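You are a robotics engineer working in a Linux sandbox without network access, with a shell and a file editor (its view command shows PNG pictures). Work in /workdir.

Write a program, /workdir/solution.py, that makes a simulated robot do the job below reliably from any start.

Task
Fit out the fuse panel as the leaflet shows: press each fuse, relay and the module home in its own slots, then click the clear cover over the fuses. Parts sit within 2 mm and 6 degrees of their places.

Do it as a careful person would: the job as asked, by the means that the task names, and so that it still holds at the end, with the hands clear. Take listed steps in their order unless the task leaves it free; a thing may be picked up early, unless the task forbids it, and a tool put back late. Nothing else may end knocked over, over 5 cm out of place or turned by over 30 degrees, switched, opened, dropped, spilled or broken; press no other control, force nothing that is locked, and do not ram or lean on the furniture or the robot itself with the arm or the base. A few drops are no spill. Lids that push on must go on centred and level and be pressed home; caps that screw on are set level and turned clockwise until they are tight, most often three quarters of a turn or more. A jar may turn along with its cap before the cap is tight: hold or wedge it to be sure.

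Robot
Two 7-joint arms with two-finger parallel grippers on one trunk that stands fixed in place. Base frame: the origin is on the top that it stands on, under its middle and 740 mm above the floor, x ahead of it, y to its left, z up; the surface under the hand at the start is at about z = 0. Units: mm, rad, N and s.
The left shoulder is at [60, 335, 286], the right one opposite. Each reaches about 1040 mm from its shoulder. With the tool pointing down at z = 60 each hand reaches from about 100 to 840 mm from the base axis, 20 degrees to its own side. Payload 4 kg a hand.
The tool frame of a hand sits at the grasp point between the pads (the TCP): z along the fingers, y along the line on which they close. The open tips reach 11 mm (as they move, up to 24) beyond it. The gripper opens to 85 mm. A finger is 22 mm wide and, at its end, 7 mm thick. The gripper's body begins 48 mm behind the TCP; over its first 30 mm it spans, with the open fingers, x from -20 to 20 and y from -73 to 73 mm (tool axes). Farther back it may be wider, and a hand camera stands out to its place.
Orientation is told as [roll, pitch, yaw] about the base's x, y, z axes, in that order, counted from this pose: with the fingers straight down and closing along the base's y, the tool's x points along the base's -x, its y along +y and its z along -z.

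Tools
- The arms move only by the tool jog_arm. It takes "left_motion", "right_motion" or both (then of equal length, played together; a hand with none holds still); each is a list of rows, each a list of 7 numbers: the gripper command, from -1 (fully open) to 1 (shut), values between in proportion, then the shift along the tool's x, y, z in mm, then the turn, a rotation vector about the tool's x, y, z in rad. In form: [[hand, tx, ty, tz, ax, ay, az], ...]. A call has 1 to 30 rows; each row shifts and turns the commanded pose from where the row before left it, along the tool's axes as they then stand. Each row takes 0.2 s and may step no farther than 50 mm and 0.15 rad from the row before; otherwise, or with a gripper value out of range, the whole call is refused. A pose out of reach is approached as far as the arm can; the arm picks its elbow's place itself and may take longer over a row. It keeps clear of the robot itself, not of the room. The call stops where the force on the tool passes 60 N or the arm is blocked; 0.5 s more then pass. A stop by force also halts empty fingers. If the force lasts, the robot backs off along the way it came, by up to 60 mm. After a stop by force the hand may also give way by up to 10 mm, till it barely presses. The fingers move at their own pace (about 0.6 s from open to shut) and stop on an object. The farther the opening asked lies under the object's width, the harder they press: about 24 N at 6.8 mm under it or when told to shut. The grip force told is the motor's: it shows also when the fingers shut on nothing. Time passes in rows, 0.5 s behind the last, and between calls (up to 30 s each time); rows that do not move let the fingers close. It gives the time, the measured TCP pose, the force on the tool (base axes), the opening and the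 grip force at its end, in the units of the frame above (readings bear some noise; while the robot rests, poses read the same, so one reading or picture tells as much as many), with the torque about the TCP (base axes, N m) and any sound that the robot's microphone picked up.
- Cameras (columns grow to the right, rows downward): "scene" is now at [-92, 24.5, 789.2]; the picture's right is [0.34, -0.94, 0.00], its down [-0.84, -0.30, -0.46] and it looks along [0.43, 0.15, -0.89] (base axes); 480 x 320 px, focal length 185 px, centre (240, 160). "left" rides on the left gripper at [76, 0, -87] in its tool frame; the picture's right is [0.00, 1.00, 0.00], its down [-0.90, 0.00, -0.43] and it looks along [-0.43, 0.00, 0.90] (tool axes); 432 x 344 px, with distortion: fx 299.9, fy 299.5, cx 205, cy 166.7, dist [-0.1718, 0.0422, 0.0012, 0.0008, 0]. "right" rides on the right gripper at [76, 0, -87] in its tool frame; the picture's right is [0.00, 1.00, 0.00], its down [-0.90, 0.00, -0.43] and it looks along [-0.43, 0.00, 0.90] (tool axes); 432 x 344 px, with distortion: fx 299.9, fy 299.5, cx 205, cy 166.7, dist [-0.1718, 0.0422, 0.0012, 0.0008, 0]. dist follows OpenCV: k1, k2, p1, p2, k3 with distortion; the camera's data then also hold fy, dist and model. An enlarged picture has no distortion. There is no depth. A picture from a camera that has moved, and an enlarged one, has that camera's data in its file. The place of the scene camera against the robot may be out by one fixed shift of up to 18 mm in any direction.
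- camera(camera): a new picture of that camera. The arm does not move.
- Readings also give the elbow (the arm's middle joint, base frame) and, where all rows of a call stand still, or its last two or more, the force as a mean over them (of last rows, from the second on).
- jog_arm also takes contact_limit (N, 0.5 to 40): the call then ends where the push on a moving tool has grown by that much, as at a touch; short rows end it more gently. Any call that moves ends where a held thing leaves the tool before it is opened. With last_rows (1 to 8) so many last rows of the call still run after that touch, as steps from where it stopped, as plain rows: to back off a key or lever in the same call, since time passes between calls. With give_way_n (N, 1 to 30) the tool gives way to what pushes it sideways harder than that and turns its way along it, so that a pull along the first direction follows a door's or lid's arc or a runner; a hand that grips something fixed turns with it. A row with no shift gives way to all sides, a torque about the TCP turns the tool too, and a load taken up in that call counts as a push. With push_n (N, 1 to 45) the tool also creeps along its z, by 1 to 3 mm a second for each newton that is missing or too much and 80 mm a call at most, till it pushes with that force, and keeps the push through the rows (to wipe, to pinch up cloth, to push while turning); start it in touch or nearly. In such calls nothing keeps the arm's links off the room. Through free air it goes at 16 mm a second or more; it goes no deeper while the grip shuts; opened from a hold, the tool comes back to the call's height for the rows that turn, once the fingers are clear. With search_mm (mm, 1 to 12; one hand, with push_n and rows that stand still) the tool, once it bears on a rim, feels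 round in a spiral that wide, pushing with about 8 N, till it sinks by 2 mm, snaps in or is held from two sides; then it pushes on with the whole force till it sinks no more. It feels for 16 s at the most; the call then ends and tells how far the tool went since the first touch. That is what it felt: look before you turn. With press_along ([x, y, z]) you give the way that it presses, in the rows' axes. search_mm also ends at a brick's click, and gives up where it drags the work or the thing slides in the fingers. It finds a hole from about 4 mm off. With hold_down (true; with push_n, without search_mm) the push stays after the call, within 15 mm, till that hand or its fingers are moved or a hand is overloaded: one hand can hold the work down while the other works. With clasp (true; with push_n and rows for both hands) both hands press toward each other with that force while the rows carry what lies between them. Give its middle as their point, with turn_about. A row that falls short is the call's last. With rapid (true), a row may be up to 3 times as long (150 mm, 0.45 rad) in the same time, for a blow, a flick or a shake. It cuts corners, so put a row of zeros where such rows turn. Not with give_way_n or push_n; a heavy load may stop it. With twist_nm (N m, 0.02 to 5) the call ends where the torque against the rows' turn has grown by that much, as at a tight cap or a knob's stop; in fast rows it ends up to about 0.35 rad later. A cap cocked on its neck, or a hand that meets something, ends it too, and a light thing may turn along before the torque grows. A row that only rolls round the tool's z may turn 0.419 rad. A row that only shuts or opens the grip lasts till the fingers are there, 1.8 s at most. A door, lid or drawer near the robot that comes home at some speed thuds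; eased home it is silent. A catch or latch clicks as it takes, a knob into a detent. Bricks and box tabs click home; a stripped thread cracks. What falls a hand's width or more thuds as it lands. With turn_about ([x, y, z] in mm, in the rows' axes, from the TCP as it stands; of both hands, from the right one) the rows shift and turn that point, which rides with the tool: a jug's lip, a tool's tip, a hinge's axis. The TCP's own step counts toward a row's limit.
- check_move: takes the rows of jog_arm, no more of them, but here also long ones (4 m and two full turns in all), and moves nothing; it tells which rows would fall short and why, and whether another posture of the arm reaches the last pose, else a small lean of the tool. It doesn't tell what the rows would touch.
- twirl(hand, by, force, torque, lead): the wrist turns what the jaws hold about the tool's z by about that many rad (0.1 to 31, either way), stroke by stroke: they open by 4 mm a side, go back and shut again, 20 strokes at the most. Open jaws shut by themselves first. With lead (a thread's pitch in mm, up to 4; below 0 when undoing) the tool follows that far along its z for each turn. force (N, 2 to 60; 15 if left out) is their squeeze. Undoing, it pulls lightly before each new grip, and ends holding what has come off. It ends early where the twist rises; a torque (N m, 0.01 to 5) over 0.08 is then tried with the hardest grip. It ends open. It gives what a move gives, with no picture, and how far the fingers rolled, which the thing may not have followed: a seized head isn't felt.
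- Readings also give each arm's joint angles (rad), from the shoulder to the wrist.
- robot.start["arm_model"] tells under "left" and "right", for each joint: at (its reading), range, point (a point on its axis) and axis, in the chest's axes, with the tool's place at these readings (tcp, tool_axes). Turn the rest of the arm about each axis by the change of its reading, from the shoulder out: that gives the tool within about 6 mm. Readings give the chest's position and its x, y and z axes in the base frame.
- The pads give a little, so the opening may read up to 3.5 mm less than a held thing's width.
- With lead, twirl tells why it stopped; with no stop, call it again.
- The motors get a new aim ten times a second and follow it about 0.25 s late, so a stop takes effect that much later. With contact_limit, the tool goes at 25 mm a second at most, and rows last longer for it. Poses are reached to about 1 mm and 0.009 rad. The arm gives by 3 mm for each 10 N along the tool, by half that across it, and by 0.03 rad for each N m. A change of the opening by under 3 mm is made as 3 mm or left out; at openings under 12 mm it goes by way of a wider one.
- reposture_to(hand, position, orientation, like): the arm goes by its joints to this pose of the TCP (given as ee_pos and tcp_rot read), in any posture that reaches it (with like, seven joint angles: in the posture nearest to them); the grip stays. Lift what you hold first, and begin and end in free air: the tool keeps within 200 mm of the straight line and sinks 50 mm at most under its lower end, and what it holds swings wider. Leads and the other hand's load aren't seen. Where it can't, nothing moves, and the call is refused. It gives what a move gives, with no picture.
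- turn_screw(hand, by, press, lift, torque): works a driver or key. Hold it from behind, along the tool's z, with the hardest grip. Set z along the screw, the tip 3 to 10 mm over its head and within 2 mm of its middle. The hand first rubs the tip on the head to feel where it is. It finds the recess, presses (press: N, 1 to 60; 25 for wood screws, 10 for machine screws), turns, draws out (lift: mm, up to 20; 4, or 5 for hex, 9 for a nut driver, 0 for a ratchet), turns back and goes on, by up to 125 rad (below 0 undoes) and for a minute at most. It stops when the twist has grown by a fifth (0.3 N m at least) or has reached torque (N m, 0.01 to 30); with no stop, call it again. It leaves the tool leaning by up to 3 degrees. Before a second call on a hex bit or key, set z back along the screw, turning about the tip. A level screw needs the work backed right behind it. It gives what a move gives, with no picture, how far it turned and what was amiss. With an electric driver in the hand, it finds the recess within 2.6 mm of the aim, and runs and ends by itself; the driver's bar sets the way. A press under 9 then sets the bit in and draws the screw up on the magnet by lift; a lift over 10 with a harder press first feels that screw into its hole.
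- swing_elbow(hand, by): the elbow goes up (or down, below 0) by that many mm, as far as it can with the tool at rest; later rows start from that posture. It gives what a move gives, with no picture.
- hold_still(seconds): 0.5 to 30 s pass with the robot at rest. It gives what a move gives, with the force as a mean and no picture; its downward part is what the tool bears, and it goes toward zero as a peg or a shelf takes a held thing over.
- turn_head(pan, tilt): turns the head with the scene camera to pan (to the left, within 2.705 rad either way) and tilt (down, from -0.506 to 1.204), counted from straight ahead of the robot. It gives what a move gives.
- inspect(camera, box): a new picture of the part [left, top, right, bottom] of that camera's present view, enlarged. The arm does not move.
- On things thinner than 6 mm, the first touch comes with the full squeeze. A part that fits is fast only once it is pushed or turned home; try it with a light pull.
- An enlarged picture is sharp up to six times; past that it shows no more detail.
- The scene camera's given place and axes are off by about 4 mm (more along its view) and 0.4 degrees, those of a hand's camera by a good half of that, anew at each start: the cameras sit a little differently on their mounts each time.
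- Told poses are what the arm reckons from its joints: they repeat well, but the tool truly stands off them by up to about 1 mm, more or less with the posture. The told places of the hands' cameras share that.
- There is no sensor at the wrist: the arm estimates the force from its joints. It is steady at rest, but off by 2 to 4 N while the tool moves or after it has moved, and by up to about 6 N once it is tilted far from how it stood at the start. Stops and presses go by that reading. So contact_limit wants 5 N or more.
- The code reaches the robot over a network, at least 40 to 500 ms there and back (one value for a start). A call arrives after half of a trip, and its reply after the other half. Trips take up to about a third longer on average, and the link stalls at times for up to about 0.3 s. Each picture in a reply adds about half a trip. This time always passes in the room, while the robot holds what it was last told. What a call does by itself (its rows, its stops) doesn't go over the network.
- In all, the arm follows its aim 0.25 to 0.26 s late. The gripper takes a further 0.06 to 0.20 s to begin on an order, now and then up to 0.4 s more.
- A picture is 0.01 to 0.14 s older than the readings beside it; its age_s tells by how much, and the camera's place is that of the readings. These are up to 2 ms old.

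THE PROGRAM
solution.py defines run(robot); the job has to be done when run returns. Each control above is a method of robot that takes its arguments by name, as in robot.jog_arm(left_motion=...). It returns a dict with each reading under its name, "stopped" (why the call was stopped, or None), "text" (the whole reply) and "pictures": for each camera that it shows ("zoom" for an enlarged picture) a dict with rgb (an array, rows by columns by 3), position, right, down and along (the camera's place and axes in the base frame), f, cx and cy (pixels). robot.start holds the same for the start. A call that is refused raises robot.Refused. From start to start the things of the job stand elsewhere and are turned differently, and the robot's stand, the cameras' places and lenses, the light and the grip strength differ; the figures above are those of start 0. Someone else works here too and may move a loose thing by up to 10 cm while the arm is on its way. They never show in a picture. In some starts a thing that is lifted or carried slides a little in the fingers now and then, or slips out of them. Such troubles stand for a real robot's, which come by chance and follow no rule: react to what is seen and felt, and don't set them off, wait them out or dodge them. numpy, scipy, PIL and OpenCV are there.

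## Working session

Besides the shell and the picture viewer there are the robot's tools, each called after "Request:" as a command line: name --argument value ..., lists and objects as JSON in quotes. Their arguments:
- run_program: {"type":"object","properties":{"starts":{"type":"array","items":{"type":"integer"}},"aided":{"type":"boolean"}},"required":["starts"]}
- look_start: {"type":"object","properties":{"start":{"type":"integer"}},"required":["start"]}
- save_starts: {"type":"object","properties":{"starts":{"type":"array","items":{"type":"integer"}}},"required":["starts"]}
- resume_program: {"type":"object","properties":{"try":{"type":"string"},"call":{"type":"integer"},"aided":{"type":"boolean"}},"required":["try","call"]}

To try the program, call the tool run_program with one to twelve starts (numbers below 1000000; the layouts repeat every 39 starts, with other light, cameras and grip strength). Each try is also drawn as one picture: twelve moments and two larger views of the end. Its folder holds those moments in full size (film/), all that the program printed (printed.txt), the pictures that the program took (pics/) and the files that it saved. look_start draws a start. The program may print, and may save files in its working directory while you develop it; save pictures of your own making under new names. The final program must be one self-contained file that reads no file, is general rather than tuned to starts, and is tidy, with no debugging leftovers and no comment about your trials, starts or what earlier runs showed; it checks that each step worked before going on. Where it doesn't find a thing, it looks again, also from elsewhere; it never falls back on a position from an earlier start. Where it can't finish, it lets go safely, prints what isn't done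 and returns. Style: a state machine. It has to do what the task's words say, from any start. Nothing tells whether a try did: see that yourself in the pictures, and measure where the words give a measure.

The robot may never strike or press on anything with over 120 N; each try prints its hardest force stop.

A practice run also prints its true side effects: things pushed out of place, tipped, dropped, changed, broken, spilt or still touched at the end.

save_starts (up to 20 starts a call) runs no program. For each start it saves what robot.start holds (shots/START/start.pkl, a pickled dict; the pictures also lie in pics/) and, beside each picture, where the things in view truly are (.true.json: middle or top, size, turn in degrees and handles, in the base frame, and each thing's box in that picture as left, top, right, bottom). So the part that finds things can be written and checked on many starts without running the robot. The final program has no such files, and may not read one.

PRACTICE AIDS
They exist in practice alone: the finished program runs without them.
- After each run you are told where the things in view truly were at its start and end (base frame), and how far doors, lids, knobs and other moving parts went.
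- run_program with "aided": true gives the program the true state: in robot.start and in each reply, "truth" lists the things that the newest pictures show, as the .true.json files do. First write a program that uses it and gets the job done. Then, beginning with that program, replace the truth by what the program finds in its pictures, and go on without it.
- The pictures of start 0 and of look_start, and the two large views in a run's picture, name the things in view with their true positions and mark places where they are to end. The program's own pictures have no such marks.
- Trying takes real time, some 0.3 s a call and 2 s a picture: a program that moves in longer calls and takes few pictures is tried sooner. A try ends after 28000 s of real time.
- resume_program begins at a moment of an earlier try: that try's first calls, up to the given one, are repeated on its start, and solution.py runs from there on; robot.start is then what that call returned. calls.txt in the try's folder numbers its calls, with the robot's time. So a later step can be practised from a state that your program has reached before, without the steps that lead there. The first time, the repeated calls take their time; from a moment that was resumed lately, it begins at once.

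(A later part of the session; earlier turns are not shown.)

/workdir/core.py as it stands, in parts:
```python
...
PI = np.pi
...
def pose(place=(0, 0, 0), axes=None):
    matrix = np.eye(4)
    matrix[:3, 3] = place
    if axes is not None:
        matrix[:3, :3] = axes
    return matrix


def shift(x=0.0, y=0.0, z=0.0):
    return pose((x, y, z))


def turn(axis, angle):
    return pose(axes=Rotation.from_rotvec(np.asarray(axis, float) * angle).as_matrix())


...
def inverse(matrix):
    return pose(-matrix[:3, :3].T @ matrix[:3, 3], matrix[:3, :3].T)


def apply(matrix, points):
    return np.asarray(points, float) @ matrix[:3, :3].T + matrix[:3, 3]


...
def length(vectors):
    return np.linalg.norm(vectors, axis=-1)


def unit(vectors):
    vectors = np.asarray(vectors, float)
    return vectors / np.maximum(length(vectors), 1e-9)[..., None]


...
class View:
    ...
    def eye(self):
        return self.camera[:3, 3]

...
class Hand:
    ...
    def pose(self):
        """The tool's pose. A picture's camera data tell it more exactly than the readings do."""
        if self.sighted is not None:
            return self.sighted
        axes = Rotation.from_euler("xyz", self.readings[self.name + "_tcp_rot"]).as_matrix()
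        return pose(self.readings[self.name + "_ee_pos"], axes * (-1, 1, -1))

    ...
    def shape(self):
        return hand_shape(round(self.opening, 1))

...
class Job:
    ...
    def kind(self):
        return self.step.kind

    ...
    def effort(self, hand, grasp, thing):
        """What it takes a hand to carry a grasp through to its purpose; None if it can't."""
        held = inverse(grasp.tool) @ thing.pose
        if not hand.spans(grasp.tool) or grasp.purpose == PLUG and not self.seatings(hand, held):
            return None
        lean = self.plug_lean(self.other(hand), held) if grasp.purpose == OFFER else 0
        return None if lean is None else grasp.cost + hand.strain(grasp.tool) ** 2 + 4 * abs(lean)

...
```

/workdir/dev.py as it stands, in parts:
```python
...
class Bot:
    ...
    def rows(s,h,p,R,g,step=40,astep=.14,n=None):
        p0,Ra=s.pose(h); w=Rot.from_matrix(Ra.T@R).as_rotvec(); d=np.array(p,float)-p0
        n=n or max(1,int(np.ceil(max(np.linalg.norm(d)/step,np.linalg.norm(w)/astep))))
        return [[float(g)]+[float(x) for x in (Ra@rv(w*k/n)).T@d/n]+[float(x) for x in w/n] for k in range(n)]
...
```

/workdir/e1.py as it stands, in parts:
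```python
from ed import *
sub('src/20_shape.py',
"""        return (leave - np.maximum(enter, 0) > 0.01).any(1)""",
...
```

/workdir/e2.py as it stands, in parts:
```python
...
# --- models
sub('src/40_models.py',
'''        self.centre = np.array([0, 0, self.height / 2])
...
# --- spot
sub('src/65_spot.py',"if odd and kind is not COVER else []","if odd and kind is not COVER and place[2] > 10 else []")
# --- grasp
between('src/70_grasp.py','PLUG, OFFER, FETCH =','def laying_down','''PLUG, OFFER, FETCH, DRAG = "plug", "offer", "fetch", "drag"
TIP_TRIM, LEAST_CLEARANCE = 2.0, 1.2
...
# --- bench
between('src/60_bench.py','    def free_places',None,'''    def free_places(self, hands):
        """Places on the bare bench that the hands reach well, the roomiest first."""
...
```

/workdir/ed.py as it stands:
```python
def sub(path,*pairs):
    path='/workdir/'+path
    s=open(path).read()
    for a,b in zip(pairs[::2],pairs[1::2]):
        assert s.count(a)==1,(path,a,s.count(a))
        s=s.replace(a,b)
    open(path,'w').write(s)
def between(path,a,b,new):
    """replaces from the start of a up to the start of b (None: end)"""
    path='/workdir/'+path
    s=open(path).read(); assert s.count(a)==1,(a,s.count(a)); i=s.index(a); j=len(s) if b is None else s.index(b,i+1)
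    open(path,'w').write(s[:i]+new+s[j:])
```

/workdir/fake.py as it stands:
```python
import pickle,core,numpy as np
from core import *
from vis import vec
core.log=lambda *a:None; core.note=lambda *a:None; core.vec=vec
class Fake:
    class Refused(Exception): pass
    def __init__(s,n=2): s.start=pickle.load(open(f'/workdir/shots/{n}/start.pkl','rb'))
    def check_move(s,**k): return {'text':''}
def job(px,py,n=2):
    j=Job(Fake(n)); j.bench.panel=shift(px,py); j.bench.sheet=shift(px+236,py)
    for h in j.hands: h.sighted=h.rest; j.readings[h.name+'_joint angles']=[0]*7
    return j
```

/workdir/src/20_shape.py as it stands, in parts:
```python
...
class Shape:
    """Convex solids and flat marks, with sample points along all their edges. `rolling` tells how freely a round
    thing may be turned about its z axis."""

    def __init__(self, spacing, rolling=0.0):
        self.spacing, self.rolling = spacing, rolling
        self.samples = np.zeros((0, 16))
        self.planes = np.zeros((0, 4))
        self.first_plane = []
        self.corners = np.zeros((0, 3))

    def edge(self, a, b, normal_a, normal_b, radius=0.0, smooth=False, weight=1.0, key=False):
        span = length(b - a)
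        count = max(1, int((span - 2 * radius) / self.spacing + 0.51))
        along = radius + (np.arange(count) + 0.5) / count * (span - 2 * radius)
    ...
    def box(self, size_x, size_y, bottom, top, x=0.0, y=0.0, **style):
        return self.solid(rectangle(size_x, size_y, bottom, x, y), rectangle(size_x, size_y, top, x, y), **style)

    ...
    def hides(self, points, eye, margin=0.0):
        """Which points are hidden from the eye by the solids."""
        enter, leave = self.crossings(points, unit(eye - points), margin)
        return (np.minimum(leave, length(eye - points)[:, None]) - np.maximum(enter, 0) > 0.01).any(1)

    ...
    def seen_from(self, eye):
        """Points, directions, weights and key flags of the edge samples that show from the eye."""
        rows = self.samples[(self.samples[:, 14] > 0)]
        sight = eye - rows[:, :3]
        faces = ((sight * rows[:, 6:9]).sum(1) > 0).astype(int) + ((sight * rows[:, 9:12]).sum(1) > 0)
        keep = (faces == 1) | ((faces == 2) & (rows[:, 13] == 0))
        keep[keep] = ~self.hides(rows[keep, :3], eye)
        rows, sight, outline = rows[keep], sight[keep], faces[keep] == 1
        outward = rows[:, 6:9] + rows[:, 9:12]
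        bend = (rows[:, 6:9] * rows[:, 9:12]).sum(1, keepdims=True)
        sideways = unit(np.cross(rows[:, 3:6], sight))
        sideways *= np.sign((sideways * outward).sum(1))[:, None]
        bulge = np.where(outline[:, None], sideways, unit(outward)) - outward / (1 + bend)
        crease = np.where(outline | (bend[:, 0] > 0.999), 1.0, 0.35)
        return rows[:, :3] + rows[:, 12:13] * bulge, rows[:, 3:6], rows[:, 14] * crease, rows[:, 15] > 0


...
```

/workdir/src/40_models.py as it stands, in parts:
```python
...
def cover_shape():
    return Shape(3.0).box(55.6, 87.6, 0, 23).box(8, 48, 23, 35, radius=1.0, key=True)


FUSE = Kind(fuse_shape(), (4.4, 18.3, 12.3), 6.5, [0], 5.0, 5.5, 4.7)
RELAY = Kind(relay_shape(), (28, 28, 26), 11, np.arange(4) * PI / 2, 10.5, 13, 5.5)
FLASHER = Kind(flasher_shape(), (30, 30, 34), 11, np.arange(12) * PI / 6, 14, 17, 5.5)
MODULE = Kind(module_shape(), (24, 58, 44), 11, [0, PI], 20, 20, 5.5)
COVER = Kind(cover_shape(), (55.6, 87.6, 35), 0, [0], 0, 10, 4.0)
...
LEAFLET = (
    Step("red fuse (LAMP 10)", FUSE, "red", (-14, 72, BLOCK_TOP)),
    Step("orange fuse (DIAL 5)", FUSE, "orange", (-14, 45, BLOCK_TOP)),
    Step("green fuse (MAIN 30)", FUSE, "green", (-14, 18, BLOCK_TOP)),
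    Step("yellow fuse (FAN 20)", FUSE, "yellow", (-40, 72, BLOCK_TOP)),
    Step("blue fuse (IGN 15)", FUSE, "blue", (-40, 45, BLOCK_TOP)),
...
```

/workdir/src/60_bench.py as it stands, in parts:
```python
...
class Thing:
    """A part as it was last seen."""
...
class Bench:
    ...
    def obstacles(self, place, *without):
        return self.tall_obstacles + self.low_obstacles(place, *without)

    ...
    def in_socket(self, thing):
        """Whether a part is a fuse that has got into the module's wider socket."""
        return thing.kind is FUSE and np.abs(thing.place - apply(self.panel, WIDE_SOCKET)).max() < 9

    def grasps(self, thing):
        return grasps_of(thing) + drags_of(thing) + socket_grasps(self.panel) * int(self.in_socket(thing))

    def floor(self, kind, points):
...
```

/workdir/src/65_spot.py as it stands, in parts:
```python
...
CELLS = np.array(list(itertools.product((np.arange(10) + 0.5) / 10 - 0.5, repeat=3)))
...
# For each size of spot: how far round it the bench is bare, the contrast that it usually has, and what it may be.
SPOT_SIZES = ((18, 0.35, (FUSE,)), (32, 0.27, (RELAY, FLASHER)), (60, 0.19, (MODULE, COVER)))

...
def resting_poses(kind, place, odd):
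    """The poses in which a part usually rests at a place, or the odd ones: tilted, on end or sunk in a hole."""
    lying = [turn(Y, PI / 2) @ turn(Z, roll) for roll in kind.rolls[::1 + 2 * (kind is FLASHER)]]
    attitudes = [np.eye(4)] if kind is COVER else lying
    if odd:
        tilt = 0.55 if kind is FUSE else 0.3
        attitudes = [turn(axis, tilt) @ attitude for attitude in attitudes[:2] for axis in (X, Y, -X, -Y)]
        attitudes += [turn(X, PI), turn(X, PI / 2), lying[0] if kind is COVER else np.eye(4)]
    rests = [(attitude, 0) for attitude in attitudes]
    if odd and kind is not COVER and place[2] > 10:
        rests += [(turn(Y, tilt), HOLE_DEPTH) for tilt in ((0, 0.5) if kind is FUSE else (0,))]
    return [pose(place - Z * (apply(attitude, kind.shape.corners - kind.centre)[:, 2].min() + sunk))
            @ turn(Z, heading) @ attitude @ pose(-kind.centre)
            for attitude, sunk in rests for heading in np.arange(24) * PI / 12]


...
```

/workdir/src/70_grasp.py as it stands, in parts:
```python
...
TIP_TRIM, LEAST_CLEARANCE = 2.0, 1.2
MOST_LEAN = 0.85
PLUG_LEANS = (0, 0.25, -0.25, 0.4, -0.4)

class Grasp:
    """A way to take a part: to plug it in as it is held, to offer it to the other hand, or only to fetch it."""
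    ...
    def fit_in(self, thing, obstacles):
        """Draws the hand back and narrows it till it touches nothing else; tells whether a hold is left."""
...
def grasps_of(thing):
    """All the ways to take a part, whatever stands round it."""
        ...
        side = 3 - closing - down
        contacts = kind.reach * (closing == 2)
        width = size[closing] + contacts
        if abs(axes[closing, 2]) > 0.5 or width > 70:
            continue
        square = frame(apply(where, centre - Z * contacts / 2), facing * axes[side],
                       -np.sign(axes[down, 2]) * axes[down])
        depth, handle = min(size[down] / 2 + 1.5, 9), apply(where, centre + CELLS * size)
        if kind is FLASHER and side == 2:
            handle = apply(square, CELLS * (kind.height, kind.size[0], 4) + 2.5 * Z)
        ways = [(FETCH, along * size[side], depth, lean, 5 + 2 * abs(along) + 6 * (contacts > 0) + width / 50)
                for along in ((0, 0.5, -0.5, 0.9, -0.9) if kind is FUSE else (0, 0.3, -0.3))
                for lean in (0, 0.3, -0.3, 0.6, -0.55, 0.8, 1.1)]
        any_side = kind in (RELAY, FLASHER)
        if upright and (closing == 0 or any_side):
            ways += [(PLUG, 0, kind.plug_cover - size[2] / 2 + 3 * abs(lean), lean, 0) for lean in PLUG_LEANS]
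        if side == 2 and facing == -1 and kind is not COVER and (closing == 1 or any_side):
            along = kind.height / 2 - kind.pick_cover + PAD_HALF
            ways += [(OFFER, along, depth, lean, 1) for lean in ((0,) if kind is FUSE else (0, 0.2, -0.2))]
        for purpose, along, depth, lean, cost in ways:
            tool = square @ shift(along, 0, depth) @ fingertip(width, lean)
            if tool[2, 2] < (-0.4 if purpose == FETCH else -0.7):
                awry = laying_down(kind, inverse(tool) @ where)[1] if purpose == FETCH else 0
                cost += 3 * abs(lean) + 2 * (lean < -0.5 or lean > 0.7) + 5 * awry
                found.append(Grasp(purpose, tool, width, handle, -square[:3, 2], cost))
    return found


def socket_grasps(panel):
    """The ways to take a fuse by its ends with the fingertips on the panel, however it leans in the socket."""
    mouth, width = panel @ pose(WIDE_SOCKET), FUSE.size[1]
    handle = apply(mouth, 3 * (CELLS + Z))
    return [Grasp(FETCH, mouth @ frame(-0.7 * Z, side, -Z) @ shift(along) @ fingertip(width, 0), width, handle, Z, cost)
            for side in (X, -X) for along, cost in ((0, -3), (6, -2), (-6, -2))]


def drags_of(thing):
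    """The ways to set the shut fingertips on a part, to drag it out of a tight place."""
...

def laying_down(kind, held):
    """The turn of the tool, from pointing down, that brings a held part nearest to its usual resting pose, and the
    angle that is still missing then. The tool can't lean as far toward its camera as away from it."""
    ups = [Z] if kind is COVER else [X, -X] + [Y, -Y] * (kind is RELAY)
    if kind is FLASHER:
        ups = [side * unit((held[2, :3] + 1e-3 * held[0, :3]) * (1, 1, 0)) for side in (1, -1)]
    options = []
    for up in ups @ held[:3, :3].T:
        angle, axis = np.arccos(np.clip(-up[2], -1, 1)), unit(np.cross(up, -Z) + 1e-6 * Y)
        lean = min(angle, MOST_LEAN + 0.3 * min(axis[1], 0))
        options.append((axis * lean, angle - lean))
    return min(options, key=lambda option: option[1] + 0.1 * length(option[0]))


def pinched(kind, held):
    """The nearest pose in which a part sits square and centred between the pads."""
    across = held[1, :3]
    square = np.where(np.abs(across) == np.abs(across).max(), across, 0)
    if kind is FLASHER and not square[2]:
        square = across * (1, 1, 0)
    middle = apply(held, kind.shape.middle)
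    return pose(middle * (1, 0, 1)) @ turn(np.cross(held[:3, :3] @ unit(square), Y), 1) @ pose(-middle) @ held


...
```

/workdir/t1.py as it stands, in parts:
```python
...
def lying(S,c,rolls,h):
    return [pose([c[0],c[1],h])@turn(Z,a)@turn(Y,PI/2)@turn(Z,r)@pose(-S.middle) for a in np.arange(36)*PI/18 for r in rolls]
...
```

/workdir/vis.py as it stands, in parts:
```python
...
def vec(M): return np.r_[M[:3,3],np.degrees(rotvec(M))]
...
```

View /workdir/v/a.png

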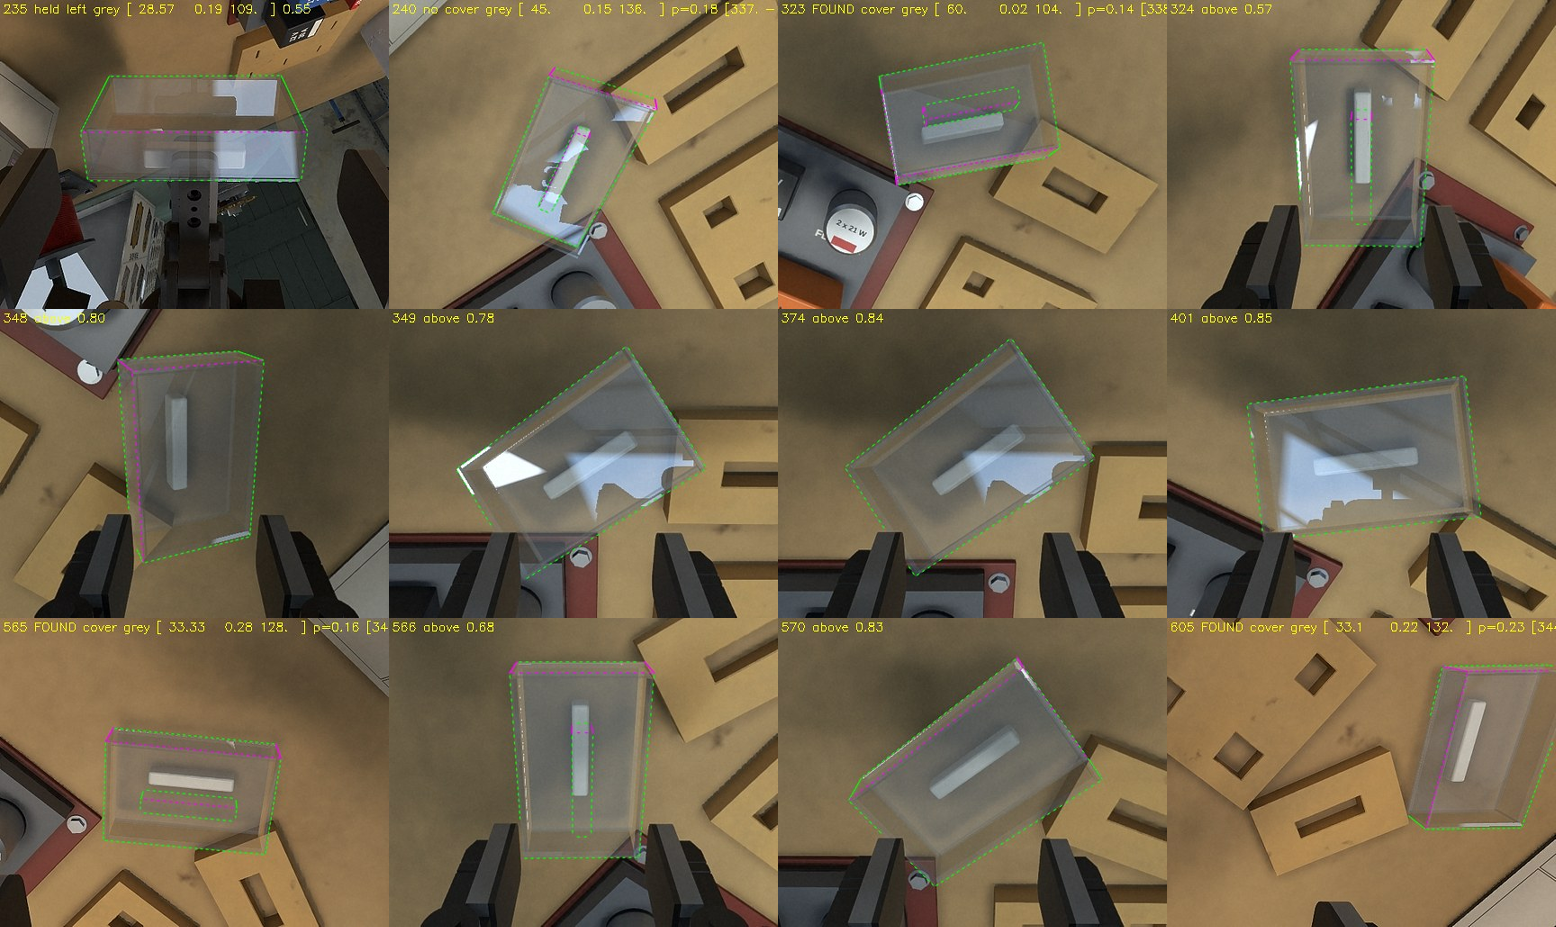

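```bash
cd /workdir && python - <<'E'
from ed import *
sub('src/20_shape.py','''    thing may be turned about its z axis."""

    def __init__(self, spacing, rolling=0.0):
        self.spacing, self.rolling = spacing, rolling
''','''    thing may be turned about its z axis; the key edges of a `clear` thing show through it."""

    def __init__(self, spacing, rolling=0.0, clear=False):
        self.spacing, self.rolling, self.clear = spacing, rolling, clear
''','''        keep[keep] = ~self.hides(rows[keep, :3], eye)
''','''        keep[keep] = ~self.hides(rows[keep, :3], eye) | (rows[keep, 15] > 0) & self.clear
''')
sub('src/40_models.py','Shape(3.0).box(55.6, 87.6, 0, 23)','Shape(3.0, clear=True).box(55.6, 87.6, 0, 23)')
sub('src/65_spot.py','''(60, 0.19, (MODULE, COVER)))''','''(60, 0.19, (MODULE, COVER)),
              (32, 0.5, (COVER,)))''',
'''        attitudes += [turn(X, PI), turn(X, PI / 2), lying[0] if kind is COVER else np.eye(4)]
''','''        attitudes += [turn(X, PI), turn(X, PI / 2)]
        attitudes += [turn(Y, PI / 2), turn(Y, PI - 0.4)] if kind is COVER else [np.eye(4)]
''')
sub('src/70_grasp.py','''        if kind is FLASHER and side == 2:
            handle = apply(square, CELLS * (kind.height, kind.size[0], 4) + 2.5 * Z)
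''','''        if kind is FLASHER and side == 2:
            handle = apply(square, CELLS * (kind.height, kind.size[0], 4) + 2.5 * Z)
        leans = (0, 0.3, -0.3, 0.6, -0.55, 0.8, 1.1) + (-0.75,) * (kind is COVER)
''','''                for along in ((0, 0.5, -0.5, 0.9, -0.9) if kind is FUSE else (0, 0.3, -0.3))
                for lean in (0, 0.3, -0.3, 0.6, -0.55, 0.8, 1.1)]
''','''                for along in ((0, 0.5, -0.5, 0.9, -0.9) if kind is FUSE else (0, 0.3, -0.3)) for lean in leans]
''','''                found.append(Grasp(purpose, tool, width, handle, -square[:3, 2], cost))
''','''                if kind is COVER and not upright:
                    handle = apply(square @ shift(along), CELLS * (30, width, size[down]))
                    cost += 8 * awry
                found.append(Grasp(purpose, tool, width, handle, -square[:3, 2], cost))
''')
between('src/70_grasp.py','def laying_down','def pinched','''def laying_down(kind, held):
    """The turn of the tool, from pointing down, that brings a held part nearest to its usual resting pose, and the
    angle that is still missing then. The tool can't lean as far toward its camera as away from it, and leans farther
    when it holds the cover high up. A cover that can't be turned till it topples the right way is laid on its back."""
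    ups = [Z, -Z] if kind is COVER else [X, -X] + [Y, -Y] * (kind is RELAY)
    if kind is FLASHER:
        ups = [side * unit((held[2, :3] + 1e-3 * held[0, :3]) * (1, 1, 0)) for side in (1, -1)]
    most = MOST_LEAN + 0.5 * (kind is COVER and held[2, 2] > 0 and apply(held, kind.centre)[2] > 25)
    options = []
    for side in ups:
        up = held[:3, :3] @ side
        angle, axis = np.arccos(np.clip(-up[2], -1, 1)), unit(np.cross(up, -Z) + 1e-6 * Y)
        lean = min(angle, most + 0.3 * min(axis[1], 0))
        options.append((axis * lean, angle - lean + TOPPLING * (side[2] < 0)))
    return min(options, key=lambda option: option[1] + 0.1 * length(option[0]))


''')
sub('src/70_grasp.py','MOST_LEAN = 0.85\n','MOST_LEAN, TOPPLING = 0.85, 1.25\n')
sub('src/60_bench.py','''        return grasps_of(thing) + drags_of(thing) + socket_grasps(self.panel) * int(self.in_socket(thing))
''','''        found = grasps_of(thing) + (socket_grasps(self.panel) if self.in_socket(thing) else [])
        return found if thing.kind is COVER else found + drags_of(thing)
''')
E
./build.sh; cat > cov.py <<'E'
from fake import *
j=job(224,88); j.step=LEAFLET[11]; j.bench.fitted=list(LEAFLET[:11])
def rest(att,x,y): return shift(x,y,-apply(att,COVER.shape.corners)[:,2].min())@att
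for name,w in [('free',rest(turn(Z,a)@turn(Y,PI-0.42),380,200)) for a in (0,1,2)]+[('26',pose((356.59,2.02,32.09))@turn(np.radians([50.73,-147.88,9.63]),1)),('end',rest(turn(X,PI/2),380,200)),('side',rest(turn(Y,PI/2),380,200))]:
    t=Thing(COVER,'grey',w); j.bench.loose=[t]
    o=sorted([(j.effort(h,g,t),i,h,g) for i,g in enumerate(j.bench.grasps(t)) for h in j.hands if j.effort(h,g,t) is not None],key=lambda o:o[:2]); n=0
    for e,i,h,g in o:
        if g.fit_in(t,j.bench.obstacles(t.place,t)):
            held=inverse(g.tool)@w; l,awry=laying_down(COVER,held)
            print(name,round(e,2),h.name,g.width,g.opening,round(g.share,2),'lean',vec(held)[3:].round(0),'centre',apply(held,COVER.centre).round(0),'put',l.round(2),round(awry,2)); n+=1
            if n>3: break
E
python cov.py
```

```text
free 22.52 right 55.6 67.6 0.48 lean [ -0.   0. -90.] centre [ 0. -0. 15.] put [-0.  0.  0.] 1.25
free 22.52 right 55.6 67.6 0.48 lean [ 0.  0. 90.] centre [ 0.  0. 15.] put [0. 0. 0.] 1.25
free 23.05 right 55.6 67.6 0.48 lean [ -0.   0. -90.] centre [26. -0. 15.] put [-0.  0.  0.] 1.25
free 23.05 right 55.6 67.6 0.48 lean [ 0.  0. 90.] centre [-26.   0.  15.] put [0. 0. 0.] 1.25
free 22.38 right 55.6 67.6 0.48 lean [  0.  -0. -90.] centre [ 0.  0. 15.] put [0. 0. 0.] 1.25
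free 22.38 right 55.6 67.6 0.48 lean [-0. -0. 90.] centre [-0. -0. 15.] put [-0.  0.  0.] 1.25
free 22.6 left 55.6 67.6 0.48 lean [  0.  -0. -90.] centre [ 0.  0. 15.] put [0. 0. 0.] 1.25
free 22.6 left 55.6 67.6 0.48 lean [-0. -0. 90.] centre [-0. -0. 15.] put [-0.  0.  0.] 1.25
free 22.37 left 55.6 67.6 0.48 lean [  0.   0. -90.] centre [ 0. -0. 15.] put [-0.  0.  0.] 1.25
free 22.37 left 55.6 67.6 0.48 lean [-0.  0. 90.] centre [-0.  0. 15.] put [0. 0. 0.] 1.25
free 22.5 right 55.6 67.6 0.48 lean [  0.   0. -90.] centre [ 0. -0. 15.] put [-0.  0.  0.] 1.25
free 22.5 right 55.6 67.6 0.48 lean [-0.  0. 90.] centre [-0.  0. 15.] put [0. 0. 0.] 1.25
26 22.36 left 55.6 67.6 0.4 lean [  0.  -0. -90.] centre [ 0.  0. 17.] put [0. 0. 0.] 1.25
26 22.36 left 55.6 67.6 0.4 lean [-0. -0. 90.] centre [-0. -0. 17.] put [-0.  0.  0.] 1.25
26 22.53 right 55.6 67.6 0.4 lean [  0.  -0. -90.] centre [ 0.  0. 17.] put [0. 0. 0.] 1.25
26 22.53 right 55.6 67.6 0.4 lean [-0. -0. 90.] centre [-0. -0. 17.] put [-0.  0.  0.] 1.25
end 10.37 left 55.6 67.6 0.26 lean [-100.  100.  -43.] centre [ 5.  0. 13.] put [0.   0.82 0.  ] 0.0
end 10.38 right 55.6 67.6 0.26 lean [-100.  100.  -43.] centre [ 5.  0. 13.] put [0.   0.82 0.  ] 0.0
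end 10.96 left 55.6 67.6 0.26 lean [-100.  100.  -43.] centre [13.  0.  6.] put [0.   0.82 0.  ] 0.0
end 10.97 right 55.6 67.6 0.26 lean [-100.  100.  -43.] centre [13.  0.  6.] put [0.   0.82 0.  ] 0.0
side 15.23 left 35.0 47.0 0.48 lean [-69. -69. -69.] centre [ 0.  0. 14.] put [-0.85  0.    0.  ] 0.72
side 15.23 left 35.0 47.0 0.48 lean [ 69. -69.  69.] centre [ 0.  0. 14.] put [0.85 0.   0.  ] 0.72
side 15.51 right 35.0 47.0 0.48 lean [-69. -69. -69.] centre [ 0.  0. 14.] put [-0.85  0.    0.  ] 0.72
side 15.51 right 35.0 47.0 0.48 lean [ 69. -69.  69.] centre [ 0.  0. 14.] put [0.85 0.   0.  ] 0.72
```

```bash
cd /workdir && ls && wc -l src/*.py
```

```text
__pycache__
build.sh
col.py
col2.py
col3.py
col4.py
core.py
cov.py
dev.py
dev_main.py
dev_resume.py
dev_skill.py
devlog.py
e1.py
e2.py
e3.py
ed.py
fake.py
final.py
foot.py
geo.py
hues.py
lg.sh
mont.py
mounts.pkl
pics
runs
sb.sh
sbs.sh
sheet.py
shots
sock.py
sol_v1.py
solution.py
src
start0
stats.py
t1.py
t2.py
t3.py
t4.py
t5.py
t6.py
t7.py
tr.py
v
vis.py
   86 src/10_math.py
  117 src/20_shape.py
  181 src/30_fit.py
  193 src/40_models.py
  247 src/50_hand.py
  130 src/60_bench.py
  125 src/65_spot.py
  137 src/70_grasp.py
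  251 src/80_job.py
  274 src/85_pick.py
  136 src/90_plug.py
 1877 total
```

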